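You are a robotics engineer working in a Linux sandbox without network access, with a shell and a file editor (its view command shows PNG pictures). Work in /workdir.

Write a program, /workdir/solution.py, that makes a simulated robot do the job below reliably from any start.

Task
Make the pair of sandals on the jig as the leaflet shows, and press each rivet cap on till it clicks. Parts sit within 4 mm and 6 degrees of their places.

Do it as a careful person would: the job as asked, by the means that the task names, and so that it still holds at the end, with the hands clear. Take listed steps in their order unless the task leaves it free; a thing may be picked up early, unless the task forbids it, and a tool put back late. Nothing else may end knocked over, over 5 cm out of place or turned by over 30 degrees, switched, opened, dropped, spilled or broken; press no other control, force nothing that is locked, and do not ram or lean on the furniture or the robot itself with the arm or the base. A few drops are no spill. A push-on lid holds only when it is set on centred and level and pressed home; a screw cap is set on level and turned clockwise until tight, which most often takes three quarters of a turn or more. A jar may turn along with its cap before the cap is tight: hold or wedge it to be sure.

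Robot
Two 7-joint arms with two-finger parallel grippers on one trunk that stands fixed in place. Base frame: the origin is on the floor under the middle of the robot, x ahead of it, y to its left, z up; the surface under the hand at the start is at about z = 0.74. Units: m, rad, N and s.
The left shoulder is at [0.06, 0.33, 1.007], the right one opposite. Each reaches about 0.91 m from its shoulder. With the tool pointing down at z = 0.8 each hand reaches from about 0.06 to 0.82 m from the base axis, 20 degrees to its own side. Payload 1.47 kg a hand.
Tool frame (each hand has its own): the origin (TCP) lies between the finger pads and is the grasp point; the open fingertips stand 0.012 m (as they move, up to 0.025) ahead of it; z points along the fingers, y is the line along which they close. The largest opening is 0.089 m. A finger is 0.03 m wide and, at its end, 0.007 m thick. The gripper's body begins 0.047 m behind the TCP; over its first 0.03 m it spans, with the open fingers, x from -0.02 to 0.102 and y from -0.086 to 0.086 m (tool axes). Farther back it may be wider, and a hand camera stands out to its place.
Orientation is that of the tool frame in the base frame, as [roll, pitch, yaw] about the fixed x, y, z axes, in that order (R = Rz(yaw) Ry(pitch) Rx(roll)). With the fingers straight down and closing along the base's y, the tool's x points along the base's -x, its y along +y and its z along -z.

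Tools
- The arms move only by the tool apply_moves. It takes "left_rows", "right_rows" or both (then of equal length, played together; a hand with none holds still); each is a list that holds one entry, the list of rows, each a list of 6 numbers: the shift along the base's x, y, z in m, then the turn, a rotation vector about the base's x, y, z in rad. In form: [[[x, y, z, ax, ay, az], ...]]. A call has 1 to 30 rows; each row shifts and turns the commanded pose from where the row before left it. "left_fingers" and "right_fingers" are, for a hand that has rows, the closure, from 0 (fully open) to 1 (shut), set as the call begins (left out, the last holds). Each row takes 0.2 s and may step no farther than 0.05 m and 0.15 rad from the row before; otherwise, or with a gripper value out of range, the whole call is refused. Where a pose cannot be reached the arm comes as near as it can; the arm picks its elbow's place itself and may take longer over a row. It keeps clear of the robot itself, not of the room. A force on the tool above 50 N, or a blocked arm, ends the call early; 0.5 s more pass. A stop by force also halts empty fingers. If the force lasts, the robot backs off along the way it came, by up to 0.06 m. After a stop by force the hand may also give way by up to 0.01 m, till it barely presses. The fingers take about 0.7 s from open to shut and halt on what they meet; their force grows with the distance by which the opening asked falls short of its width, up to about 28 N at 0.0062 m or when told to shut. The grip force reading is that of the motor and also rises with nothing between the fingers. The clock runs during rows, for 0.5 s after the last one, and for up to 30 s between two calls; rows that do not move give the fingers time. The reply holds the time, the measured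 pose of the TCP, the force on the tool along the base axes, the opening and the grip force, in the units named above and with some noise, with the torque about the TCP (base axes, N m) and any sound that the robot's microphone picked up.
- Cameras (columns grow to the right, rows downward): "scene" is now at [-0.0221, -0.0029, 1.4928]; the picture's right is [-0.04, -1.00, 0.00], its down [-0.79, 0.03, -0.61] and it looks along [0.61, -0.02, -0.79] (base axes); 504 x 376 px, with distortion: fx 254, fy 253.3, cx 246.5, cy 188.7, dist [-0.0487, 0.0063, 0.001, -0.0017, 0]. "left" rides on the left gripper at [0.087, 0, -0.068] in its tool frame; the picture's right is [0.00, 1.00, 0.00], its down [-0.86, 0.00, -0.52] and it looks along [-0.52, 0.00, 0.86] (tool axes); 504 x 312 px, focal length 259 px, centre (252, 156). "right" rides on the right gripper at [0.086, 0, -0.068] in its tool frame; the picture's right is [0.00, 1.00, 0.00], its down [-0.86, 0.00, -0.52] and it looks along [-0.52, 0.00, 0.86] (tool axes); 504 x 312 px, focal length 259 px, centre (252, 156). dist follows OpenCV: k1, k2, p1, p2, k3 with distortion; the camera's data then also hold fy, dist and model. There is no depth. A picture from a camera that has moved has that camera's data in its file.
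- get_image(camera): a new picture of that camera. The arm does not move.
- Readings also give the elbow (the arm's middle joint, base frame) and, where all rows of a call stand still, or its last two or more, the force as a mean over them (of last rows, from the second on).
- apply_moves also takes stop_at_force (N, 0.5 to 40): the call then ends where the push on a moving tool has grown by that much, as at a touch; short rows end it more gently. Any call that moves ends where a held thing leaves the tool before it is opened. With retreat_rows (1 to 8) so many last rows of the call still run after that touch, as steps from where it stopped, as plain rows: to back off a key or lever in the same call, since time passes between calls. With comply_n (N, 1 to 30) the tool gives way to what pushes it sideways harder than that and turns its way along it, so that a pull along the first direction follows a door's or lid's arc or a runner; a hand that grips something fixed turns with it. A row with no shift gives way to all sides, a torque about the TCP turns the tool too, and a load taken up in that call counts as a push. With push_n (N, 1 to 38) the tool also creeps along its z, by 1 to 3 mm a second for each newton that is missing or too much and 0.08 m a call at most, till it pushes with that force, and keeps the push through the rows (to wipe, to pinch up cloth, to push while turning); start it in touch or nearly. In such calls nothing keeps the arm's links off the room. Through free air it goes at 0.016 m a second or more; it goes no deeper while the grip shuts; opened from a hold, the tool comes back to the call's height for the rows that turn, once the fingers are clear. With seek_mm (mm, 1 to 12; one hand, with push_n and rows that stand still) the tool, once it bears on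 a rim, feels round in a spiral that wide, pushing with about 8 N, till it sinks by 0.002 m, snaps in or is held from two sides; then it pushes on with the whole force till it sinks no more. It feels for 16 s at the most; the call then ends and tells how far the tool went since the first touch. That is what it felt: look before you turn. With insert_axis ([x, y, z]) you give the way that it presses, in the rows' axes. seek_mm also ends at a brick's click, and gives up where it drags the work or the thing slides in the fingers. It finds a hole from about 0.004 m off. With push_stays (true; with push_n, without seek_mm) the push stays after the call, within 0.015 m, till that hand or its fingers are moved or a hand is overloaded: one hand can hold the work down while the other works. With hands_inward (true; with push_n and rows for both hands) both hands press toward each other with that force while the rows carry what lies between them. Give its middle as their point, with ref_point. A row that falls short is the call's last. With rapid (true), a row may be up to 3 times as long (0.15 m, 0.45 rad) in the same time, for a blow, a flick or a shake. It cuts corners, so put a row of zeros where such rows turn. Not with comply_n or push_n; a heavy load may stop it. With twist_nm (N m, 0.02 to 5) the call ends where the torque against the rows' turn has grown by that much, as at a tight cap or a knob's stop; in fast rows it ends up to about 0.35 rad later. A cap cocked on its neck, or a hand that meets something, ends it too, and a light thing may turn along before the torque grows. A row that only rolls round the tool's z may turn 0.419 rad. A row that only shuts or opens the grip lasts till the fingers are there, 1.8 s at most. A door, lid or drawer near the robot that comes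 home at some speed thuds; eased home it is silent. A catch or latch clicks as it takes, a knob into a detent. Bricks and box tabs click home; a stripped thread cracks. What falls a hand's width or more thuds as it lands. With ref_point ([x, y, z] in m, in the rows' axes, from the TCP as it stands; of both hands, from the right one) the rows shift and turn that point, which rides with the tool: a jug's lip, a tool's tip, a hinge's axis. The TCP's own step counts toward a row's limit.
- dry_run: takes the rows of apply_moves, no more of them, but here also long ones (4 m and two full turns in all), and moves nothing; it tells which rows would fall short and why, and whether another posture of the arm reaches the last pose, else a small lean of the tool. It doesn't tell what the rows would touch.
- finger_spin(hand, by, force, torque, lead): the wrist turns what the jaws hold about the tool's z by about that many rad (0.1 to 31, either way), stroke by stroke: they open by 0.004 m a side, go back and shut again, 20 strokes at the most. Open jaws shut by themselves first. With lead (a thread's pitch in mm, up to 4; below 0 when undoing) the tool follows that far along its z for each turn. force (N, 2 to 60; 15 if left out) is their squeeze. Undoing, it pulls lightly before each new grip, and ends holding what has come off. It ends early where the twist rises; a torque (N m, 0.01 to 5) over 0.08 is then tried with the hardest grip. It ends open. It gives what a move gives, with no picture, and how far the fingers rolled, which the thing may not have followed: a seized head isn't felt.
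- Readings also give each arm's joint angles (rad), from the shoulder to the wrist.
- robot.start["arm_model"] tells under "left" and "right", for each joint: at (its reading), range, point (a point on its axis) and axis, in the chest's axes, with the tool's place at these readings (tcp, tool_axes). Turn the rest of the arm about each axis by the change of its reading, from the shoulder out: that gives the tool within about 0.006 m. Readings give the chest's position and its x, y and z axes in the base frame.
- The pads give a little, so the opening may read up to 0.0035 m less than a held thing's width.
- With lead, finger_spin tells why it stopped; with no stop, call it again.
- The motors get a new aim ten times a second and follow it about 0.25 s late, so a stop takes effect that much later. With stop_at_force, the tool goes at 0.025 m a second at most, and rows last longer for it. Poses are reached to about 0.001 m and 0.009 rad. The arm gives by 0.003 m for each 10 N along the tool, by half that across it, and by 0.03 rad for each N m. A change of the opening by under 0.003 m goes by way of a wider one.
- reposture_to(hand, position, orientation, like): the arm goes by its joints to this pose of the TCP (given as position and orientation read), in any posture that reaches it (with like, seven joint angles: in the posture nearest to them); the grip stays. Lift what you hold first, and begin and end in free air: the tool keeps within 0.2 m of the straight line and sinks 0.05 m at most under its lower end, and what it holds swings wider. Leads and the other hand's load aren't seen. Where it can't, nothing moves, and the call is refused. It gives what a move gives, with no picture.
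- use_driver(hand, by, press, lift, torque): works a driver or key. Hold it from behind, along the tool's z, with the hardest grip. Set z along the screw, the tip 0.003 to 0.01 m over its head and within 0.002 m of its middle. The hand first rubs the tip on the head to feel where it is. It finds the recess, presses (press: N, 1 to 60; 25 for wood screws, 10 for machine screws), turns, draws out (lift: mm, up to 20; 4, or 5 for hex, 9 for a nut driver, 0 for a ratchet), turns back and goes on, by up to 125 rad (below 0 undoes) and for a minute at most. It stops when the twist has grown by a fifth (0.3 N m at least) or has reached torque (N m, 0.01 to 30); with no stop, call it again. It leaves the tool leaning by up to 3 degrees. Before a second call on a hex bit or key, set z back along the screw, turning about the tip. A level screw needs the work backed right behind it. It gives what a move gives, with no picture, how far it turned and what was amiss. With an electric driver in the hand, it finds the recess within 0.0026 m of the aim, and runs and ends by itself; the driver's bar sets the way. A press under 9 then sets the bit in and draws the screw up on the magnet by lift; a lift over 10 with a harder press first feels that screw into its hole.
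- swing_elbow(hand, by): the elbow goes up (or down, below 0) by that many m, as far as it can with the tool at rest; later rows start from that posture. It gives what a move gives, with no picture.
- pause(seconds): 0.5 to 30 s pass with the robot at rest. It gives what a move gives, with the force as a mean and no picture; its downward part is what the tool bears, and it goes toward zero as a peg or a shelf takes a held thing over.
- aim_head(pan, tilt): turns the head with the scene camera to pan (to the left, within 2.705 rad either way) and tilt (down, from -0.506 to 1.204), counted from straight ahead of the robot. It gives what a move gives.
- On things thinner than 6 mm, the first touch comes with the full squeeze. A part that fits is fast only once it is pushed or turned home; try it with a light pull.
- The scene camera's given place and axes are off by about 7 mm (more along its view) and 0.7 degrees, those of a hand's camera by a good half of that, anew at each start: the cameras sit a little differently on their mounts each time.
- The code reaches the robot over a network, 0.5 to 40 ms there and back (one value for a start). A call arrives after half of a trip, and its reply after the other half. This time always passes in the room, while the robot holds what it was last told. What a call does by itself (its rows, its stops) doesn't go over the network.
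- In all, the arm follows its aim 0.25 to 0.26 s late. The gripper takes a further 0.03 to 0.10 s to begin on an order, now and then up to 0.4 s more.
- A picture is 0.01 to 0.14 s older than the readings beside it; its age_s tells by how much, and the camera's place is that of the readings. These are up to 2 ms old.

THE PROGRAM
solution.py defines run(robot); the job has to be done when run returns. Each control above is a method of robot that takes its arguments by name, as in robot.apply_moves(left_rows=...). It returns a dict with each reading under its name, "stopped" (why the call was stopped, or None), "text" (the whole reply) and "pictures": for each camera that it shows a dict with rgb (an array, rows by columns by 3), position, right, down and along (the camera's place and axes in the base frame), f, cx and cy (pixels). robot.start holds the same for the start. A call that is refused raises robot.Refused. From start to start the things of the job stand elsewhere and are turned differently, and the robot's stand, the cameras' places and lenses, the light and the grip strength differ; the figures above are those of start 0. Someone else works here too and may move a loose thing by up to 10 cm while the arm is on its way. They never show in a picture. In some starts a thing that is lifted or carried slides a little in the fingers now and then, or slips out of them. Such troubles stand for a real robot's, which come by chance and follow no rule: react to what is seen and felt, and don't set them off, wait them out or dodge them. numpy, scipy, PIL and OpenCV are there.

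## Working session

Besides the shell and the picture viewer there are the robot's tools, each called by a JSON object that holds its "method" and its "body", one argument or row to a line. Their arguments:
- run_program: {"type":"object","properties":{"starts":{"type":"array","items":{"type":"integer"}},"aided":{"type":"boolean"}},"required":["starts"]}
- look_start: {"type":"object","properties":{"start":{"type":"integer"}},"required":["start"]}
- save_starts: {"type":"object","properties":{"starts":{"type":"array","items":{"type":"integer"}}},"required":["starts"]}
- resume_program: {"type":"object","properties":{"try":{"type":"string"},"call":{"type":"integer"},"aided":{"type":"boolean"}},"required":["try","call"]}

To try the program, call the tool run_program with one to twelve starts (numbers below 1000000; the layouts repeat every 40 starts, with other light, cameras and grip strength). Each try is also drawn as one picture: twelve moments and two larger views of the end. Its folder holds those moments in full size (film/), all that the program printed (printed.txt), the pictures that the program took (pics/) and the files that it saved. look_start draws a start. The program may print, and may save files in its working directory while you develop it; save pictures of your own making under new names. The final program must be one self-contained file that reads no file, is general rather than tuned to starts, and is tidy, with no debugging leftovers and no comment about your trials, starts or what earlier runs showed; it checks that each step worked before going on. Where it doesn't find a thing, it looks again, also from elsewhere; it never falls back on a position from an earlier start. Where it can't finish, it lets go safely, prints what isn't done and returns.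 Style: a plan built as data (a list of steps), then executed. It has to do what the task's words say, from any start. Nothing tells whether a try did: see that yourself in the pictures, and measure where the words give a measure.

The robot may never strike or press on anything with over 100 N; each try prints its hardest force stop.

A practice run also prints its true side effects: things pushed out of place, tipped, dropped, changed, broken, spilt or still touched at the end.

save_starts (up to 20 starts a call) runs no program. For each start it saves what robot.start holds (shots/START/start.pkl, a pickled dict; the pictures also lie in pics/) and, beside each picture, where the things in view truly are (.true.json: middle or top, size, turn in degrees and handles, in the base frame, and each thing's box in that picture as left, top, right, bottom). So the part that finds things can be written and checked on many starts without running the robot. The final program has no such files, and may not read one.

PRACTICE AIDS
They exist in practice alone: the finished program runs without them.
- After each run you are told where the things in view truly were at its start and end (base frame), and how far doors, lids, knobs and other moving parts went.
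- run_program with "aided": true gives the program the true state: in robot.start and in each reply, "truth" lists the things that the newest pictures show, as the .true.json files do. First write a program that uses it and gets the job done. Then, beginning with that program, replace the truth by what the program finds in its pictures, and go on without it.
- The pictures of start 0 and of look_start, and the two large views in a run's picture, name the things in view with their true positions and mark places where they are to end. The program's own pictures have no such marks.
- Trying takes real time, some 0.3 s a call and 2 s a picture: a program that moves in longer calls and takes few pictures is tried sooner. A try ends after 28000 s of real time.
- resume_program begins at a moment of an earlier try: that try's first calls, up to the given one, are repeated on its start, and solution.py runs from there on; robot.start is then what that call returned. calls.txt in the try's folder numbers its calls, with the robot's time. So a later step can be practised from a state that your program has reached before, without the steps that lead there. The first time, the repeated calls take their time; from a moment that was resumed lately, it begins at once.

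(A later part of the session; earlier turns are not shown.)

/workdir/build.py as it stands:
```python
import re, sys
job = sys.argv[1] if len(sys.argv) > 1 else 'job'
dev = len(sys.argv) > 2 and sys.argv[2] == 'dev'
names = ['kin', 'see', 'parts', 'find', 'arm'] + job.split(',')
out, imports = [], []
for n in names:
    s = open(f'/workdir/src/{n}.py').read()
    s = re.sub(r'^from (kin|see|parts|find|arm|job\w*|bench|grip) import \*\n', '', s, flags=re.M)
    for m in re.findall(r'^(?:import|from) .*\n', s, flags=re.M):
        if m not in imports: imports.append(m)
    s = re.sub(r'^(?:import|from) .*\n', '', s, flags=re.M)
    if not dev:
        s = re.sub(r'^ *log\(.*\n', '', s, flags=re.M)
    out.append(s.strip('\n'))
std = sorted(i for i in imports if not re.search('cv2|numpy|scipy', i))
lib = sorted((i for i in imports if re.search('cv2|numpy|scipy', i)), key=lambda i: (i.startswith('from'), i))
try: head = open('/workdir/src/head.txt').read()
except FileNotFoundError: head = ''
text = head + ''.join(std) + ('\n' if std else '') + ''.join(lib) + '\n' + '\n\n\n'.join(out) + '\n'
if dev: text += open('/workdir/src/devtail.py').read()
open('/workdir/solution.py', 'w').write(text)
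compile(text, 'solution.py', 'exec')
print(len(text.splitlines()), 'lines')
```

```bash
cd /workdir && wc -l src/*.py build.py && grep -v '^call' runs/012_start5/log.txt | cut -c1-220 | head -120
```

```text
  210 src/arm.py
   44 src/devtail.py
  252 src/find.py
   95 src/grip.py
  448 src/job.py
   57 src/job0.py
   22 src/job1.py
  135 src/kin.py
  133 src/parts.py
  255 src/see.py
   23 build.py
 1674 total
== find the jig
== set up the right camera
   t5.1 repos l n0 p[0.3001 0.5991 1.0092] w0.0889 f[-1.  -0.3 -0.1] q[-0.6 -0.4 -0.2  2.3 -0.1  1.2  0.8]   
   t6.0 apply l n2 p[0.3    0.5993 1.0091] w0.0889 f[ 0.8 -0.1  0.9] q[-0.6 -0.4 -0.2  2.3 -0.1  1.2  0.8]   
   t8.2 repos r n0 p[ 0.481  -0.0248  0.8838] w0.0886 f[ 0.7  0.3 -0.4] q[ 0.7  0.2 -0.2  2.2  0.6  0.7 -1.5]   
   t9.1 apply r n2 p[ 0.4822 -0.0257  0.8723] w0.0886 f[-0.2 -0.1 -0.6] q[ 0.7  0.2 -0.2  2.2  0.6  0.7 -1.5]   
   [pic v000 right]
   t9.8 apply r n1 p[ 0.4824 -0.0249  0.8836] w0.0886 f[-0.7 -0.4 -0.1] q[ 0.7  0.2 -0.2  2.2  0.6  0.7 -1.5]   
   t12.7 repos r n0 p[ 0.5851 -0.072   0.9161] w0.0886 f[-0.2  0.3  1.2] q[ 0.6  0.4 -0.2  1.6  0.1  1.1  0.4]   
   t13.6 apply r n2 p[ 0.5847 -0.0717  0.9159] w0.0886 f[-0.8 -0.3  0.8] q[ 0.6  0.4 -0.2  1.6  0.1  1.1  0.4]   
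   [pic v001 right]
   t16.2 repos r n0 p[ 0.6115 -0.0298  0.9195] w0.0886 f[ 0.7  0.4 -0.1] q[ 0.7  0.6 -0.2  1.3  0.   1.3  2.1]   
   t17.1 apply r n2 p[ 0.6113 -0.0297  0.9193] w0.0886 f[-0.2 -0.2 -0.5] q[ 0.7  0.6 -0.2  1.3  0.   1.3  2.1]   
   [pic v002 right]
   t22.4 repos r n0 p[0.5284 0.0651 0.8843] w0.0886 f[-0.3 -0.3  0.6] q[ 0.8  0.5 -0.   1.6 -0.2  0.9 -2. ]   
   t23.3 apply r n2 p[0.5284 0.0653 0.8696] w0.0886 f[ 1.4 -0.3 -0.1] q[ 0.7  0.5 -0.   1.6 -0.2  0.9 -2. ]   
   [pic v003 right]
   t24.8 apply r n1 p[0.5284 0.0648 0.8838] w0.0886 f[ 0.   0.6 -0.6] q[ 0.7  0.5 -0.   1.6 -0.2  0.9 -2. ]   
   t26.8 repos r n0 p[0.4494 0.003  0.8846] w0.0886 f[ 0.  -0.2  0.1] q[ 0.7  0.2 -0.   2.   0.   0.9 -0.9]   
   t27.9 apply r n3 p[0.4488 0.0052 0.8172] w0.0886 f[-0.4 -0.3 -0.8] q[ 0.7  0.4 -0.   2.1  0.   0.7 -0.9]   
   t29.2 apply r n4 p[0.4488 0.0041 0.7984] w0.0001 f[-0.5 -0.2  0.3] q[ 0.7  0.4 -0.   2.1  0.   0.7 -0.9] {'right_fingers': 1.0}  
   t31.2 apply r n12 p[0.4499 0.0042 0.7937] w0.0001 f[ 0.8 -0.2  0.2] q[ 0.7  0.4 -0.   2.1  0.   0.7 -0.9] {'stop_at_force': 2.5} stopped in row 7 (right hand): the force on the tool changed by as much as was asked; th
   t32.5 apply r n3 p[0.451  0.0033 0.886 ] w0.0888 f[ 0.2 -0.3  0.1] q[ 0.7  0.2  0.   2.  -0.   0.9 -0.9] {'right_fingers': 0.0}  
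calibrated right [ 2.4 -3.  12.6  5.8 -1.3  1.9 -0.4] [0.5398 0.0037 0.7694] -0.0009 0.96
== set up the left camera
   t35.1 repos r n0 p[ 0.2994 -0.3669  1.0094] w0.0888 f[ 0.2 -0.3 -0.6] q[-0.2 -0.8 -0.   2.6  0.   1.4 -1.7]   
   t36.0 apply r n2 p[ 0.2999 -0.3669  1.0098] w0.0888 f[-0.1  0.7  0.8] q[-0.2 -0.8  0.   2.6  0.   1.4 -1.7]   
   t39.3 repos l n0 p[0.4797 0.0284 0.8846] w0.0889 f[-0.2  0.5  1. ] q[ 0.4  0.2  0.1  2.2  0.5  0.7 -1.5]   
   t40.2 apply l n2 p[0.4807 0.0281 0.8717] w0.0889 f[-1.   0.3  0.1] q[ 0.4  0.2  0.1  2.2  0.6  0.6 -1.5]   
   [pic v004 left]
   t41.0 apply l n1 p[0.4809 0.0279 0.8843] w0.0889 f[-0.3  0.2  1.4] q[ 0.4  0.2  0.1  2.2  0.5  0.7 -1.5]   
   t43.8 repos l n0 p[0.5828 0.0734 0.9168] w0.0889 f[ 0.9 -1.1  0.2] q[ 0.5  0.4 -0.   1.6  0.   1.1  0.5]   
   t44.7 apply l n2 p[0.5827 0.0738 0.9165] w0.0889 f[-0.1  0.   0.4] q[ 0.5  0.4 -0.   1.6  0.   1.1  0.5]   
   [pic v005 left]
   t47.3 repos l n0 p[0.61   0.0318 0.9201] w0.0889 f[-0.4 -0.2  0.9] q[ 0.5  0.6 -0.   1.3 -0.1  1.3  2.1]   
   t48.2 apply l n2 p[0.6097 0.0317 0.9196] w0.0889 f[0.2 0.2 0.3] q[ 0.5  0.6 -0.   1.3 -0.1  1.3  2.1]   
   [pic v006 left]
   t53.6 repos l n0 p[ 0.5264 -0.0639  0.8847] w0.0889 f[ 0.5 -0.2  0. ] q[ 0.7  0.5 -0.   1.6 -0.2  0.9 -2. ]   
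   t54.5 apply l n2 p[ 0.5264 -0.0639  0.8708] w0.0889 f[ 0.8 -0.4  0.6] q[ 0.7  0.5 -0.   1.7 -0.2  0.9 -2. ]   
   [pic v007 left]
   t56.0 apply l n1 p[ 0.527  -0.0647  0.8848] w0.0889 f[-0.3  0.6 -0.2] q[ 0.7  0.5 -0.   1.6 -0.2  0.9 -2. ]   
   t58.0 repos l n0 p[0.4489 0.0046 0.8843] w0.0889 f[-0.5 -0.3 -0.3] q[ 0.7  0.2 -0.   2.   0.   0.9 -0.9]   
   t59.1 apply l n3 p[0.4489 0.0035 0.8206] w0.0889 f[ 1.2 -0.5  0.4] q[ 0.7  0.3 -0.   2.1  0.   0.7 -0.9]   
   t60.4 apply l n4 p[0.4496 0.0032 0.8005] w0.0000 f[ 1.1  0.4 -0.7] q[ 0.7  0.4 -0.   2.1  0.   0.7 -0.9] {'left_fingers': 1.0}  
   t62.5 apply l n12 p[0.45   0.0029 0.7934] w0.0000 f[-0.1  0.6  0.6] q[ 0.7  0.4 -0.   2.1  0.   0.7 -0.9] {'stop_at_force': 2.5} stopped in row 8 (left hand): the force on the tool changed by as much as was asked; the
   t63.6 apply l n3 p[0.4476 0.0061 0.8838] w0.0887 f[ 0.4 -0.1 -0.4] q[ 0.7  0.2  0.   2.  -0.   0.9 -0.9] {'left_fingers': 0.0}  
calibrated left [-1.7  0.5  1.5  1.4  0.4  4.2  0.7] [0.5395 0.0045 0.7691] -0.0031 0.94
== look over the parts
   t66.4 repos l n0 p[0.5397 0.2497 1.0037] w0.0887 f[-0.7  1.3 -0.2] q[ 0.2 -0.2 -0.   2.3 -0.1  0.7  0.2]   
   t67.3 apply l n2 p[0.5398 0.2495 1.0038] w0.0887 f[ 0.  -0.4  0.6] q[ 0.2 -0.2 -0.   2.3 -0.1  0.7  0.2] {'left_fingers': 0.0}  
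   [pic v008 left]
   t68.4 repos l n0 p[0.4293 0.2494 1.0033] w0.0887 f[ 1.  -0.3 -0.5] q[ 0.2 -0.5  0.   2.5 -0.1  1.   0.3]   
   t69.3 apply l n2 p[0.4297 0.2494 1.0034] w0.0887 f[ 0.5 -0.4 -0.7] q[ 0.2 -0.5  0.   2.4 -0.1  1.   0.3] {'left_fingers': 0.0}  
   [pic v009 left]
   t79.8 repos r n0 p[ 0.5383 -0.2413  1.0048] w0.0888 f[ 0.7 -1.2  0.1] q[ 0.2 -0.2  0.   2.3 -0.1  0.7  0.3]   
   t80.7 apply r n2 p[ 0.5384 -0.2412  1.0049] w0.0888 f[-0.6 -1.  -0.6] q[ 0.2 -0.2  0.   2.3 -0.1  0.7  0.3] {'right_fingers': 0.0}  
   [pic v010 right]
   t81.8 repos r n0 p[ 0.4287 -0.2404  1.0047] w0.0888 f[-0.7 -0.3 -1.1] q[ 0.3 -0.5  0.   2.4 -0.1  1.   0.3]   
   t82.7 apply r n2 p[ 0.4288 -0.2404  1.0047] w0.0888 f[0.4 0.  0.2] q[ 0.3 -0.5  0.   2.4 -0.1  1.   0.3] {'right_fingers': 0.0}  
   [pic v011 right]
survey [('right footbed', 0.99, [0.558, -0.396, 0.754], 5), ('left sole', 0.95, [0.549, 0.209, 0.763], 0), ('right sole', 0.94, [0.549, -0.202, 0.764], 0), ('left footbed', 0.88, [0.569, 0.402, 0.754], 5), ('red strap', 
== left sole on the left sandal
   t93.3 repos r n0 p[ 0.2991 -0.3659  1.0101] w0.0888 f[0. 0. 0.] q[-0.2 -0.8  0.   2.6  0.   1.4 -1.7]   
   t94.2 apply r n2 p[ 0.2993 -0.3658  1.0101] w0.0888 f[0.1 0.5 0.5] q[-0.2 -0.8  0.   2.6  0.   1.4 -1.7]   
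   t95.7 repos l n0 p[0.4544 0.1488 0.8848] w0.0887 f[-0.2 -0.6  0.3] q[ 0.4 -0.   0.   2.3 -0.   0.8  0.4]   
   t96.6 apply l n2 p[0.4542 0.1488 0.8845] w0.0887 f[ 0.3  0.1 -0.6] q[ 0.4 -0.   0.   2.3  0.   0.8  0.4] {'left_fingers': 0.0}  
   [pic v012 left]
   seen left sole 0.48 [0.5495 0.2093 0.7662] tilt 2  None
   t99.2 apply l n5 p[0.4858 0.2119 0.8219] w0.0667 f[ 0.6 -0.2 -0.1] q[ 0.3  0.1 -0.   2.4  0.1  0.6  0.2] {'left_fingers': 0.249}  
   [pic v013 left]
   seen left sole 0.57 [0.5494 0.2092 0.7633] tilt 0 confirmed [0.91, 0.94]
move left left sole seat [0.476 0.067 0.793]
   t101.8 apply l n3 p[0.4853 0.2096 0.817 ] w0.0667 f[ 0.7  0.2 -0.3] q[ 0.3  0.2 -0.1  2.3  0.   0.7  0.3] {'left_fingers': 0.249}  
   t104.3 apply l n10 p[0.4852 0.2081 0.7747] w0.0667 f[ 0.1  0.3 -0.2] q[ 0.3  0.3 -0.   2.3  0.   0.5  0.2] {'stop_at_force': 6}  
   t105.2 apply l n2 p[0.4854 0.2094 0.7771] w0.0667 f[0.3 0.1 0.1] q[ 0.3  0.3 -0.   2.4  0.   0.5  0.2]   
   t106.1 apply l n2 p[0.4861 0.2094 0.7759] w0.0667 f[0.5 0.2 0. ] q[ 0.3  0.3 -0.   2.3  0.   0.5  0.2]   
   t107.8 apply l n4 p[0.486  0.2093 0.7762] w0.0526 f[0.1 0.1 0.1] q[ 0.3  0.3 -0.   2.3  0.   0.5  0.2] {'left_fingers': 1.0}  
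   t108.9 apply l n3 p[0.4859 0.2092 0.7963] w0.0526 f[-0.9 -0.3 -0.4] q[ 0.3  0.2 -0.   2.3  0.   0.6  0.2]   
   [pic v014 left]
   held left sole 0.9 [-0.4  0.7  0.2  3.6 -1.  -2.2] [62.9  0.7 27.4]
   t110.9 apply l n7 p[0.4755 0.0671 0.8203] w0.0526 f[-0.5  0.  -0.3] q[ 0.5  0.3  0.1  2.1 -0.   0.7  0.6]   
   [pic v015 left]
   held left sole 0.87 [ 0.1  0.  -0.1 -0.6  0.6  0. ] [63.   0.8 27.3]
   jig [-0.4 -0.2  0.  -0.   0.  -1.9] 0.96
   t112.1 apply l n3 p[0.4767 0.0692 0.8008] w0.0526 f[-0.5  0.3 -0.3] q[0.6 0.3 0.  2.2 0.  0.7 0.5]   
   [pic v016 left]
   held left sole 0.84 [ 0.1  0.  -0.1  2.4 -0.   0.5] [63.1  0.8 27.2]
   jig [-0.4 -0.1 -0.  -0.   0.  -1.6] 0.96
   t113.4 apply l n3 p[0.4756 0.0689 0.8003] w0.0526 f[-0.2  0.  -0.7] q[0.6 0.3 0.  2.2 0.  0.7 0.5]   
   t114.3 apply l n2 p[0.4768 0.068  0.7993] w0.0526 f[ 0.1 -0.5 -0.7] q[0.5 0.3 0.  2.2 0.  0.7 0.5]   
   t115.2 apply l n2 p[0.4757 0.0685 0.7996] w0.0526 f[-0.2  0.3 -0.6] q[ 0.6  0.3  0.   2.2 -0.   0.7  0.6]   
   t116.1 apply l n2 p[0.4766 0.0668 0.7985] w0.0526 f[-0.4  0.4 -0.7] q[0.6 0.3 0.  2.1 0.  0.7 0.6]   
   t117.0 apply l n2 p[0.4763 0.0678 0.7989] w0.0526 f[ 0.3  0.4 -1.5] q[0.6 0.3 0.  2.2 0.  0.7 0.6]   
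   t118.8 apply l n6 p[0.4767 0.0671 0.7931] w0.0526 f[ 0.4  0.  -0.5] q[0.6 0.3 0.  2.2 0.  0.6 0.6] {'stop_at_force': 5} stopped in row 6 (left hand): the force on the tool changed by as much as was asked; the commande
   inserted gap -0.1 [ 0.4 -0.6 -0.1 -2.  -8.9 -3.5]
   t120.2 apply l n3 p[0.4768 0.0671 0.7931] w0.0646 f[ 0.3 -0.1 -0.7] q[0.6 0.3 0.  2.2 0.  0.6 0.5] {'left_fingers': 0.274}  
   t121.1 apply l n2 p[0.477  0.0682 0.8232] w0.0646 f[-1.   0.2 -0.1] q[0.5 0.3 0.  2.1 0.  0.7 0.5]   
   t122.0 apply l n2 p[0.4778 0.0662 0.8427] w0.0885 f[-0.3  0.1  0.7] q[0.5 0.2 0.  2.1 0.  0.8 0.5] {'left_fingers': 0.0}  
   [pic v017 left]
   check left sole 0.44 [  0.6  -1.5   0.8 -33.1 -14.2  -5.8]
   jig [-0.3 -0.2 -0.  -0.  -0.  -0. ] 0.99
   sandal [ 0.5 60.5 -2.2] -0.0072
== right sole on the right sandal
   t123.2 apply l n2 p[0.4778 0.067  0.8863] w0.0885 f[0.2 0.1 0. ] q[0.5 0.2 0.  2.1 0.  0.9 0.5]   
   t124.6 repos l n0 p[ 0.4555 -0.1419  0.8833] w0.0885 f[-0.4 -0.1  0.3] q[0.9 0.6 0.  1.5 0.  1.1 0.9]   
   t125.5 apply l n2 p[ 0.455  -0.1409  0.8839] w0.0885 f[-0.2 -0.7 -0.6] q[0.9 0.6 0.  1.5 0.  1.1 0.9] {'left_fingers': 0.0}  
   [pic v018 left]
   seen right sole 0.5 [ 0.549  -0.2016  0.7638] tilt 1  None
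   t128.0 apply l n5 p[ 0.4861 -0.1994  0.8182] w0.0664 f[ 0.4 -0.5 -1.2] q[ 0.9  0.9  0.   1.1 -0.   1.1  0.9] {'left_fingers': 0.249}  
   [pic v019 left]
   seen right sole 0.56 [ 0.5491 -0.2011  0.7634] tilt 0 confirmed [0.93, 0.94]
move left right sole seat [ 0.475 -0.057  0.793]
   t130.6 apply l n3 p[ 0.4862 -0.2008  0.8169] w0.0667 f[-0.7  0.3  0. ] q[ 0.9  0.9  0.   1.1 -0.   1.1  0.9] {'left_fingers': 0.249}  
   t131.5 apply l n2 p[ 0.4852 -0.2008  0.8173] w0.0667 f[-0.5  0.1 -0.1] q[ 0.9  0.9  0.   1.1 -0.   1.1  0.9]   
   t134.0 apply l n10 p[ 0.4843 -0.2005  0.7768] w0.0667 f[-0.8 -0.2  0.6] q[ 0.9  1.   0.   1.2 -0.   1.   0.9] {'stop_at_force': 6}  
   t134.9 apply l n2 p[ 0.4848 -0.2015  0.7762] w0.0667 f[-0.4  0.  -0.3] q[ 0.9  1.   0.   1.1 -0.   1.   0.9]   
   t135.8 apply l n2 p[ 0.485  -0.2003  0.7763] w0.0667 f[1.  0.1 1. ] q[ 0.9  1.   0.   1.2 -0.   1.   0.9]   
   t137.3 apply l n4 p[ 0.4848 -0.2008  0.7767] w0.0524 f[ 0.3 -0.7  2.8] q[ 0.9  1.   0.   1.2 -0.   1.   0.9] {'left_fingers': 1.0}  
   t138.4 apply l n3 p[ 0.4851 -0.2013  0.7959] w0.0524 f[ 0.2  0.6 -2.4] q[ 0.9  0.9  0.   1.1 -0.   1.1  0.9]   
   [pic v020 left]
```

```bash
cd /workdir && cat src/job.py
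```

```text
from grip import *
from itertools import islice, product
from scipy.ndimage import maximum_filter1d

# ---------------------------------------------------------------- the work

ENTRY = {"sole": POCKET_DEPTH, "footbed": POST_TOP - SOLE_HEIGHT, "strap": POST_TOP - SOLE_HEIGHT - BED_HEIGHT,
         "cap": POST_TOP - SOLE_HEIGHT - BED_HEIGHT - EAR_HEIGHT}  # how far each part sinks onto its seat


class Move:
    """Which hand takes a thing, how, and where the tool then goes: to the seat or to a free spot."""

    def __init__(self, hand, thing, grasp, goal, to_seat):
        self.hand, self.thing, self.grasp, self.goal, self.to_seat = hand, thing, grasp, goal, to_seat


class Job:
    def __init__(self, robot):
        self.rig = Rig(robot)
        self.hands = self.rig.hands
        self.loose, self.built = [], {}
        self.sandals = {side: Pose([0, sign * POCKET_Y, -POCKET_DEPTH]) for side, sign in SIDES.items()}
        self.jigs, self.held, self.surveys = {}, None, 0

    # ------------------------------------------------------------ getting to know the bench

    def locate_jig(self):
        height = 0.74 + BOARD_HEIGHT + JIG_HEIGHT
        jig = find_jig(View(self.rig.robot.start["pictures"]["scene"]), height)
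        for pan, tilt in ((0.0, 0.9), (0.3, 0.8), (-0.3, 1.0)):
            if jig is None:
                for hand in self.hands.values():
                    hand.go(Pose([0.4, SIDES[hand.side] * 0.36, 1.05], hand.aim.R))
                self.rig.call("aim_head", pan=pan, tilt=tilt)
                jig = find_jig(self.rig.picture("scene"), height)
        if jig is None:
            raise Trouble("the jig is nowhere to be seen")
        self.rig.jig = Pose(np.r_[jig.p[:2], height], about_z(jig.yaw))

    def calibrate(self, side):
        """Learn a hand camera's colours and mounting from views of the jig, and the jig's height by touch."""
        hand, sign, views = self.hands[side], SIDES[side], []
        hand.other.park()
        for yaw, lean, distance, aside in ((np.pi / 2, 0.4, 0.2, 0.06), (np.pi, 0.0, 0.25, -0.07),
                                           (-np.pi / 2, 0.1, 0.25, 0.07), (0.3, -0.15, 0.2, -0.06)):
            target = self.rig.jig.p + about_z(sign * yaw) @ [0, sign * aside, 0]
            poses = (viewpoint(target, distance, sign * yaw, lean - less) for less in (0, 0.2, 0.4))
            for pose in islice((pose for pose in poses if np.isfinite(hand.effort(pose))), 1):
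                hand.fly(pose)
                views.append(hand.look())
        hand.gains = white_balance(views, self.rig.jig)
        _, seen, share = calibrate([view.balance(hand.gains).correct(np.zeros(7)) for view in views], self.rig.jig, 0.02)
        if share < 0.7:
            raise Trouble(f"the {side} camera does not make out the jig")
        above = Pose(seen([-0.09, 0, tip_depth(0) + 0.006]), attitude(sign * np.pi / 2))
        hand.fly(above.raised(0.02))
        hand.go(above, opening=0.0, rest=3)
        touched = hand.move(above.raised(-0.012), pace=0.001, stop_at_force=2.5)["stopped"]
        height = hand.pose.p[2] - tip_depth(0)
        hand.move(hand.overhead(above), opening=FULL_OPENING)
        if not touched or abs(height - seen.p[2]) > 0.004:
            raise Trouble(f"the {side} hand does not feel the jig where it sees it")
        hand.mount, self.jigs[side], share = calibrate(views, Pose(np.r_[seen.p[:2], height], seen.R), 2e-5)
        self.rig.jig = self.jigs[side]
        log("calibrated", side, np.round(hand.mount * 1e3, 1), np.round(self.rig.jig.p, 4), round(self.rig.jig.yaw, 4), round(share, 2))

    def survey(self, kinds=tuple(SHAPES)):
        """Look over the table for loose parts; each survey looks from somewhere else than the last."""
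        found, jig = [], self.rig.jig
        aside, yaw = ((0.245, 0.0), (0.17, 0.5), (0.3, -0.4))[self.surveys % 3]
        self.surveys += 1
        for hand in self.hands.values():
            hand.rise()
        for hand in sorted(self.hands.values(), key=lambda hand: abs(hand.pose.p[1])):
            sign, views = SIDES[hand.side], []
            for x, lean in ((0.0, 0.35), (-0.11, 0.2)):
                hand.fly(Pose(jig([x, sign * aside, 0.235]), attitude(np.pi + sign * yaw, lean)), opening=FULL_OPENING)
                views.append(hand.look())
            for kind in sorted(kinds, key=lambda kind: kind == "cap"):
                for group in [views] if kind.split()[-1] in ("sole", "footbed") else [[view] for view in views]:
                    found += self.loose_in(kind, group, jig([0, sign * 0.22, 0]), 0.32, found)
        self.loose = [thing for thing in self.loose if thing.kind not in kinds] + distinct(found)
        log("survey", [(t.kind, round(t.score, 2), np.round(t.middle, 3).tolist(), int(np.degrees(t.pose.tilt))) for t in self.loose])

    def loose_in(self, kind, views, around, reach, others=()):
        """The parts of a kind in the views, without those that are built in, and without posts taken for caps."""
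        things = find(kind, views, self.rig.jig, around, reach)
        if kind == "cap":
            soles = [thing for thing in [*self.built.values(), *self.loose, *others] if thing.sort == "sole"]
            posts = [views[-1].project(sole.pose(np.c_[POSTS, np.full(4, z)])) for sole in soles for z in (0.018, 0.028)]
            things = [cap for cap in things if all(
                np.linalg.norm(pixels - views[-1].project(cap.pose.p), axis=1).min() * np.linalg.norm(
                    cap.pose.p - views[-1].eye.p) / views[-1].focal[0] > 0.007 for pixels in posts)]
        return [thing for thing in things if not any(thing.same_as(part) for part in self.built.values())]

    def obstacles(self, but=None):
        """Points on everything that stands on the table."""
        board = np.array([[BOARD_X[0], BOARD_SIDE], [BOARD_X[0], -BOARD_SIDE],
                          [BOARD_X[1], -BOARD_SIDE], [BOARD_X[1], BOARD_SIDE]])
        rim = resample(board, 0.004)[0]
        fixed = self.rig.jig(np.r_[JIG.points, np.c_[rim, np.full(len(rim), -JIG_HEIGHT)]])
        return np.concatenate([fixed] + [thing.cloud for thing in [*self.loose, *self.built.values()] if thing is not but])

    # ------------------------------------------------------------ choosing a move

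    def seats(self, kind, side, post, jig):
        """The poses in which a part sits right on a sandal."""
        sandal, sort = jig @ self.sandals[side], kind.split()[-1]
        if sort == "cap":
            height = SOLE_HEIGHT + BED_HEIGHT + EAR_HEIGHT + CAP_WALL / 2
            return [sandal @ Pose([*POSTS[post], height], about_z(-np.sign(POSTS[post, 1]) * np.pi / 2))]
        if sort == "strap":
            place = [STRAPS[kind.split()[0]][3], 0, SOLE_HEIGHT + BED_HEIGHT]
            return [sandal @ Pose(place, about_z(yaw)) for yaw in (0, np.pi)]
        return [sandal.raised(SOLE_HEIGHT if sort == "footbed" else 0)]

    def takings(self, thing, to_seat):
        """The ways to take a thing that are clear of its neighbours, as (cost, hand, grasp), the cheapest first."""
        cloud, ways = self.obstacles(thing), []
        for grasp in grasps(thing):
            room = hand_room(grasp.tool, grasp, cloud)
            for hand in self.hands.values() if room > -0.0005 and (grasp.fit_to_seat or not to_seat) else ():
                step = hand.aim.step_to(grasp.tool)
                near = np.linalg.norm(step[:3]) < 0.2
                cost = grasp.cost + 2 * ramp(room, 0.004, 0) + (0.5 * np.linalg.norm(step[3:]) if near else 1.6)
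                if np.linalg.norm((grasp.tool.p - hand.chain.points[0])[:2]) < 0.8:
                    ways.append((cost, hand, grasp))
        return sorted(ways, key=lambda way: way[0])

    def cheapest(self, thing, to_seat, goals):
        """The easiest move of a thing; goals(hand, grasp) gives the cost and the tool pose at its far end."""
        best, least = None, np.inf
        for cost, hand, grasp in self.takings(thing, to_seat):
            if cost < least:
                cost += max(hand.effort(grasp.tool), hand.effort(grasp.tool.raised(0.05)))
            if cost < least:
                more, goal = goals(hand, grasp)
                more += 0.1 * np.linalg.norm(turn_of(goal.R @ grasp.tool.R.T)) if goal else 0
                if cost + more < least:
                    best, least = Move(hand, thing, grasp, goal, to_seat), cost + more
        return best

    def choose(self, thing, seats):
        """Straight to the seat if a hand can do that, else to a free spot from which one can."""
        known = {}

        def at_seat(hand, grasp):
            tools = [seat @ grasp.hold.inv() for seat in seats]
            key = (hand.side, *np.round(tools[0].p, 2), *np.round(tools[0].R[:, 0], 2))
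            if key not in known:
                known[key] = [max(hand.effort(tool), hand.effort(tool.raised(0.04))) for tool in tools]
            return min(zip(known[key], tools), key=lambda way: way[0])

        def at_spot(hand, grasp):
            key = (hand.side, *np.round(grasp.hold.p, 3), *np.round(grasp.hold.R[2], 1))
            if key not in known:
                known[key] = self.free_spot(hand, thing, grasp, seats[0].p, not is_upright(thing))
            return known[key]

        return (is_upright(thing) and self.cheapest(thing, True, at_seat)) or self.cheapest(thing, False, at_spot)

    def free_spot(self, hand, thing, grasp, seat, tip_over):
        """The cost and the tool pose of setting a held thing down on the board, handy for going on to its seat."""
        jig, cloud = self.rig.jig, self.obstacles(thing)
        skin, ways = grasp.hold(thing.shape.corners), []
        shoulder = min((each.chain.points[0] for each in self.hands.values()), key=lambda p: np.linalg.norm(p - seat))
        standing = cKDTree(cloud[:, :2])
        for yaw in np.radians(np.arange(0, 360, 30)):
            R = attitude(yaw, TIPPING_LEAN) if tip_over else about_z(yaw) @ grasp.hold.R.T
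            body = skin @ R.T
            for x, y in product((-0.16, -0.11, -0.04, 0.03), np.arange(-0.32, 0.33, 0.04)):
                place = jig([x, y, -JIG_HEIGHT])
                tool = Pose(place - np.r_[body[:, :2].mean(0), body[:, 2].min()], R)
                apart = standing.query(tool(skin)[::3, :2])[0].min()
                reach = np.linalg.norm((place - shoulder)[:2])
                if floor_under(jig, place) < jig.p[2] and apart > 0.018 and 0.27 < reach < 0.64:
                    ways.append((2 * np.linalg.norm(place - thing.middle) + 2 * ramp(apart, 0.05, 0.018), tool))
        best = (np.inf, None)
        clear = (way for way in sorted(ways, key=lambda way: way[0]) if hand_room(way[1], grasp, cloud) > 0.004)
        for count, (cost, tool) in enumerate(clear):
            if cost > best[0] or count > (60 if best[1] else 200):
                break
            cost += hand.effort(tool)
            if cost < best[0] and np.isfinite(hand.effort(hand.overhead(tool))):
                best = (cost, tool)
        return best

    # ------------------------------------------------------------ handling

    def hover(self, move):
        """Over the grasp, with the fingertips above the thing."""
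        tips = move.grasp.tool([[x, 0, tip_depth(move.grasp.opening)] for x in (-FINGER_HALF, FINGER_HALF)])
        return move.grasp.tool.raised(move.thing.cloud[:, 2].max() + 0.02 - tips[:, 2].min())

    def approach(self, thing, seats):
        """Look at a thing from two sides and end over it, ready to take it; it may have been moved meanwhile."""
        views, confirmed = [], False
        for _ in range(7):
            move = self.choose(thing, seats)
            if move is None:
                raise Trouble(f"no hand can take the {thing.kind} where it lies")
            hand, hover = move.hand, self.hover(move)
            step = hand.aim.step_to(hover)
            if confirmed and np.linalg.norm(step[:3]) < 0.02 and np.linalg.norm(step[3:]) < 0.45:
                return move
            hand.other.park()
            if not views or (not confirmed and np.linalg.norm(views[-1].tool.p - hover.p) < 0.04):
                asides = [hand.overhead(hover).shifted(hover.R @ [x, y, 0]) for x, y in
                          ((-0.03, 0.06), (-0.03, -0.06), (-0.06, 0), (0.03, 0))]
                hover = min(asides, key=lambda pose: round(min(hand.effort(pose), 99), 0))
                hand.reach(hover, opening=FULL_OPENING)
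            else:
                hand.reach(hover, opening=max(move.grasp.opening, 0.05))
            views.append(hand.look())
            thing, confirmed = self.find_again(thing, views)
            if not confirmed:
                del views[:-1]
        raise Trouble(f"the {thing.kind} is not seen clearly")

    def find_again(self, thing, views):
        """The thing in the newest view, and whether the view before bears that out."""
        def nearest(some, reach):
            seen = self.loose_in(thing.kind, some, thing.middle, reach)
            if thing.sort != "cap":
                seen = distinct(seen + [best_fit(thing.kind, some, [thing.pose])])
            others = [other for other in self.loose if other is not thing]
            seen = [each for each in seen if each.score > 0.4 and (
                each.same_as(thing) or not any(each.same_as(other) and each.kind == other.kind for other in others))]
            return min(seen, key=lambda each: np.linalg.norm(each.middle - thing.middle), default=None)

        both = nearest(views[-2:], 0.04) if len(views) > 1 else None
        confirmed = both is not None and all(
            agreement(both, view) > 0.5 for view in views[-2:])
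        seen = both if confirmed else nearest(views[-1:], 0.15)
        self.loose.remove(thing)
        if seen is None:
            raise Trouble(f"the {thing.kind} is no longer where it was")
        if seen.sort == "cap":
            seen = with_open_end_found(seen, views if confirmed else views[-1:])
        self.loose.append(seen)
        log("   seen", seen.kind, round(seen.score, 2), np.round(seen.middle, 4), "tilt", int(np.degrees(seen.pose.tilt)), "confirmed" if confirmed else "", both and [round(agreement(both, v), 2) for v in views[-2:]])
        return seen, confirmed

    def take(self, move):
        hand, grasp = move.hand, move.grasp
        hand.go(self.hover(move), opening=grasp.opening, rest=2)
        hand.settle(within=0.001)
        if hand.move(grasp.tool, pace=0.005, stop_at_force=6, rest=1)["stopped"]:
            raise Trouble(f"the fingers met something on their way down to the {move.thing.kind}")
        hand.settle(within=0.0007)
        hold = hand.pose.inv() @ grasp.tool @ grasp.hold
        hand.send([STILL] * 4, opening=0.0)
        if abs(hand.opening - grasp.width + 0.001) > 0.004:
            raise Trouble(f"the fingers did not close on the {move.thing.kind} as they should")
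        self.loose.remove(move.thing)
        self.held = Held(hand, move.thing.kind, Pose(hold.p * [1, 0, 1] + grasp.hold.p * [0, 1, 0], grasp.hold.R), grasp)
        hand.go(grasp.tool.raised(0.02), pace=0.01, rest=1)
        self.held.look()

    def carry(self, goal):
        """Bring the held thing over a pose, in a straight line and no higher than it has to go."""
        hand, start = self.held.hand, self.held.hand.aim
        q, cost = hand.clear_postures(goal.raised(0.04))
        if not len(q):
            raise Trouble(f"the {hand.side} hand cannot bring the {self.held.kind} there")
        end = q[(cost + 0.08 * np.abs(q - hand.joints).sum(1)).argmin()]
        across = hand.chain.forward(np.linspace(hand.joints, end, 24))[3][:, :, 1]
        sweep = np.diff(np.unwrap(np.arctan2(across[:, 1], across[:, 0]))).sum()
        rest = turn_of(about_z(-sweep) @ goal.R @ start.R.T)
        count = int(max(np.linalg.norm(goal.p - start.p) / 0.03, abs(sweep) / 0.13)) + 2
        tips = box_corners((-FINGER_HALF, FINGER_HALF), (-0.035, 0.035), (tip_depth(hand.opening),))
        skin = np.r_[self.held.pose(SHAPES[self.held.kind].corners), tips]
        outline = np.r_[skin, hand.chain.HAND_BALLS[:, :3]]
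        sizes = np.r_[np.zeros(len(skin)), hand.chain.HAND_BALLS[:, 3]]
        for delay in (0.0, 0.4, 0.8):
            path = [Pose(start.p + share * (goal.p - start.p), about_z(sweep * turned) @ turn(rest * turned) @ start.R)
                    for share in np.linspace(0, 1, count) for turned in [ramp(share, delay, 1)]]
            if min(self.rig.room_left(pose.raised(0.05)(outline), sizes) for pose in path[1:]) > 0.005:
                break
        cloud, heights = self.obstacles(), []
        for pose in path:
            near = cKDTree(pose(skin)[:, :2]).query(cloud[:, :2], distance_upper_bound=0.04)[0] < 1
            level = max(cloud[near, 2].max(initial=0) + 0.014, self.rig.jig.p[2] + 0.022)
            heights.append(level - (skin @ pose.R.T)[:, 2].min())
        heights = maximum_filter1d(heights, 3)
        path = [Pose(np.r_[pose.p[:2], height], pose.R) for pose, height in zip(path, heights)]
        reply = hand.move(*path, rest=1, pace=0.035)
        self.held.check(reply)
        if np.linalg.norm(hand.pose.step_to(path[-1])) > 0.02 or hand.chain.strain(hand.joints[None])[0] > cost.min() + 1.5:
            hand.fly(path[-1])

    def set_down(self, goal):
        """Lower the held thing till it touches, and let go."""
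        hand = self.held.hand
        hand.go(goal.raised(0.008), rest=1)
        self.held.check(hand.move(goal.raised(-0.012), pace=0.0015, stop_at_force=2.5))
        thing = Thing(self.held.kind, hand.pose @ self.held.pose)
        self.let_go()
        self.loose.append(Thing(thing.kind, at_rest(thing.pose)))

    def let_go(self):
        hand, self.held = self.held.hand, None
        hand.send([STILL] * 3, opening=min(hand.opening + 0.012, FULL_OPENING))
        hand.move(hand.aim.shifted(0.015 * (UP - hand.aim.R[:, 2])), pace=0.015)

    def put_aside(self, move):
        """Set the held thing down on a free spot; one that did not stand right is tipped over on the way."""
        held, tip_over = self.held, not is_upright(move.thing)
        if tip_over:
            held.hand.fly(move.goal.raised(0.05))
        else:
            self.carry(move.goal)
        held.look()
        lowest = (move.goal @ held.pose)(SHAPES[held.kind].corners)[:, 2].min()
        self.set_down(move.goal.raised(self.rig.jig.p[2] - JIG_HEIGHT - lowest))

    def seat(self, move, side, post):
        """Put the held part on its seat, looking at both just before."""
        held, hand, sort = self.held, move.hand, move.thing.sort
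        self.carry(move.goal)
        keys = {"sole": POSTS * [2.2, 0], "footbed": POSTS, "strap": POSTS[:2] * [0, 1], "cap": np.zeros((1, 2))}[sort]
        lined_up = False
        for _ in range(8):
            view = held.look()
            jig = self.jig_in(view, hand)
            seats = self.seats(held.kind, side, post, jig)
            goal = min((seat @ held.pose.inv() for seat in seats), key=lambda tool: np.linalg.norm(hand.aim.step_to(tool)))
            ready = goal.raised(ENTRY[sort] + 0.003)
            lined_up = np.linalg.norm(hand.aim.step_to(ready) * [1, 1, 1, 0.1, 0.1, 0.1]) < 0.003
            hand.go(Pose(np.r_[ready.p[:2], max(ready.p[2], hand.aim.p[2])], ready.R), ready, pace=0.02, rest=1)
            if lined_up:
                hand.settle(held.pose(np.c_[keys, np.zeros(len(keys))]))
                reply = hand.move(goal.raised(-0.003), pace=0.0015, stop_at_force=5)
                held.check(reply)
                gap = hand.pose.p[2] - goal.p[2]
                log("   inserted gap %.1f" % (gap * 1e3), np.round(goal.step_to(hand.pose) * 1e3, 1))
                if sort == "cap":
                    for k in range(12):
                        reply = hand.send([[0, 0, -0.001, 0, 0, 0], STILL, STILL])
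                        log("   press %.1f" % ((hand.pose.p[2] - goal.p[2]) * 1e3), hand.reading("mean force"))
                        if hand.reading("mean force")[2] > 30 or "click" in reply["text"]:
                            log(reply["text"][:600])
                            break
                    hand.aim = hand.pose
                    hand.send([[0, 0, 0.001 * k, 0, 0, 0], STILL])
                    gap = hand.pose.p[2] - goal.p[2]
                if gap < 0.0015:
                    self.let_go()
                    return goal @ held.pose
                hand.go(ready, pace=0.01, rest=1)
        raise Trouble(f"the {held.kind} does not go onto its seat")

    def jig_in(self, view, hand):
        """The jig as this view shows it, which takes out most of what the arm's readings are off by."""
        jig = self.jigs[hand.side]
        for part in self.built.values():
            view.hide_shape(part.shape, part.pose)
        seen, share = fit_pose([view], JIG, jig, np.r_[4e-4, 4e-4, 5e-5, 1e-4, 1e-4, 0.002], (3, 2))
        log("   jig", np.round(jig.step_to(seen) * 1e3, 1), round(share, 2))
        return seen if share > 0.6 else jig

    def check_seated(self, hand, kind, seat, side):
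        view = hand.look()
        thing = fitted(kind, [view], seat, (4, 3, 2, 2))
        off = seat.step_to(thing.pose)
        log("   check", kind, round(thing.score, 2), np.round(off * 1e3, 1))
        if thing.sort == "sole":
            self.built[kind] = thing
            found = self.jig_in(view, hand).inv() @ thing.pose
            self.sandals[side] = Pose(np.r_[found.p[:2], -POCKET_DEPTH], about_z(found.yaw))
            log("   sandal", np.round(found.p * 1e3, 1), round(found.yaw, 4))
        return thing

    def fit(self, kind, side, post=None):
        """One step of the leaflet: a part goes onto a sandal."""
        for attempt in range(6):
            try:
                candidates = [thing for thing in self.loose if thing.kind == kind]
                if not candidates:
                    self.survey()
                    continue
                thing = max(candidates, key=lambda thing: SIDES[side] * thing.middle[1])
                move = self.approach(thing, self.seats(kind, side, post, self.rig.jig))
                log("move", move.hand.side, kind, "seat" if move.to_seat else "aside", np.round(move.goal.p, 3))
                self.take(move)
                if not move.to_seat:
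                    self.put_aside(move)
                    continue
                seat = self.seat(move, side, post)
                move.hand.go(move.hand.aim.raised(0.02), opening=FULL_OPENING if post is None else 0.03, rest=1)
                self.built[kind, side, post] = self.check_seated(move.hand, kind, seat, side)
                self.built.pop(kind, None)
                return
            except Trouble as trouble:
                print("trouble:", trouble)
                log("TROUBLE", trouble)
                raise


def at_rest(pose):
    """The pose with the axis that is nearest to upright set upright."""
    axis = max(np.r_[pose.R.T, -pose.R.T], key=lambda axis: axis[2])
    return Pose(pose.p, turn(unit(np.cross(axis, UP)) * np.arccos(min(axis[2], 1))) @ pose.R)


class Held:
    """A part in a hand, with its pose in the tool's axes."""

    def __init__(self, hand, kind, pose, grasp):
        self.hand, self.kind, self.pose, self.grasp = hand, kind, pose, grasp

    def check(self, reply):
        if self.hand.opening < 0.6 * self.grasp.width:
            raise Trouble(f"the {self.kind} slipped out of the fingers")

    def look(self):
        """Measure how the part sits in the fingers. Gives the view, with the part marked as hiding what is behind."""
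        view, shape = self.hand.look(), SHAPES[self.kind]
        spread = np.r_[0.003, 3e-4, 2e-4, 0.003, 0.02, 0.003] if self.kind == "cap" else np.r_[0.003, 5e-4, 0.002, 0.02, 0.05, 0.02]
        pose, share = fit_pose([view], shape, self.pose, spread, (6, 4, 3, 2, 2), [view.tool])
        log("   held", self.kind, round(share, 2), np.round(self.pose.step_to(pose) * 1e3, 1), np.round(pose.p * 1e3, 1))
        if share < 0.4:
            raise Trouble(f"the {self.kind} is not seen in the fingers")
        self.pose = pose
        view.hide_shape(shape, view.tool @ pose)
        return view


def plan():
    steps = [("find the jig", Job.locate_jig)]
    steps += [(f"set up the {side} camera", Job.calibrate, side) for side in ("right", "left")]
    steps += [("look over the parts", Job.survey)]
    for part in ("{} sole", "{} footbed", "red strap", "brown strap"):
        steps += [(f"{part.format(side)} on the {side} sandal", Job.fit, part.format(side), side) for side in SIDES]
    steps += [(f"cap {post + 1} of the {side} sandal", Job.fit, "cap", side, post) for side in SIDES for post in range(4)]
    return steps


def run(robot):
    job = Job(robot)
    for name, action, *arguments in plan():
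        log("==", name)
        try:
            action(job, *arguments)
        except Trouble as trouble:
            print("not done:", name, trouble)
            return
```

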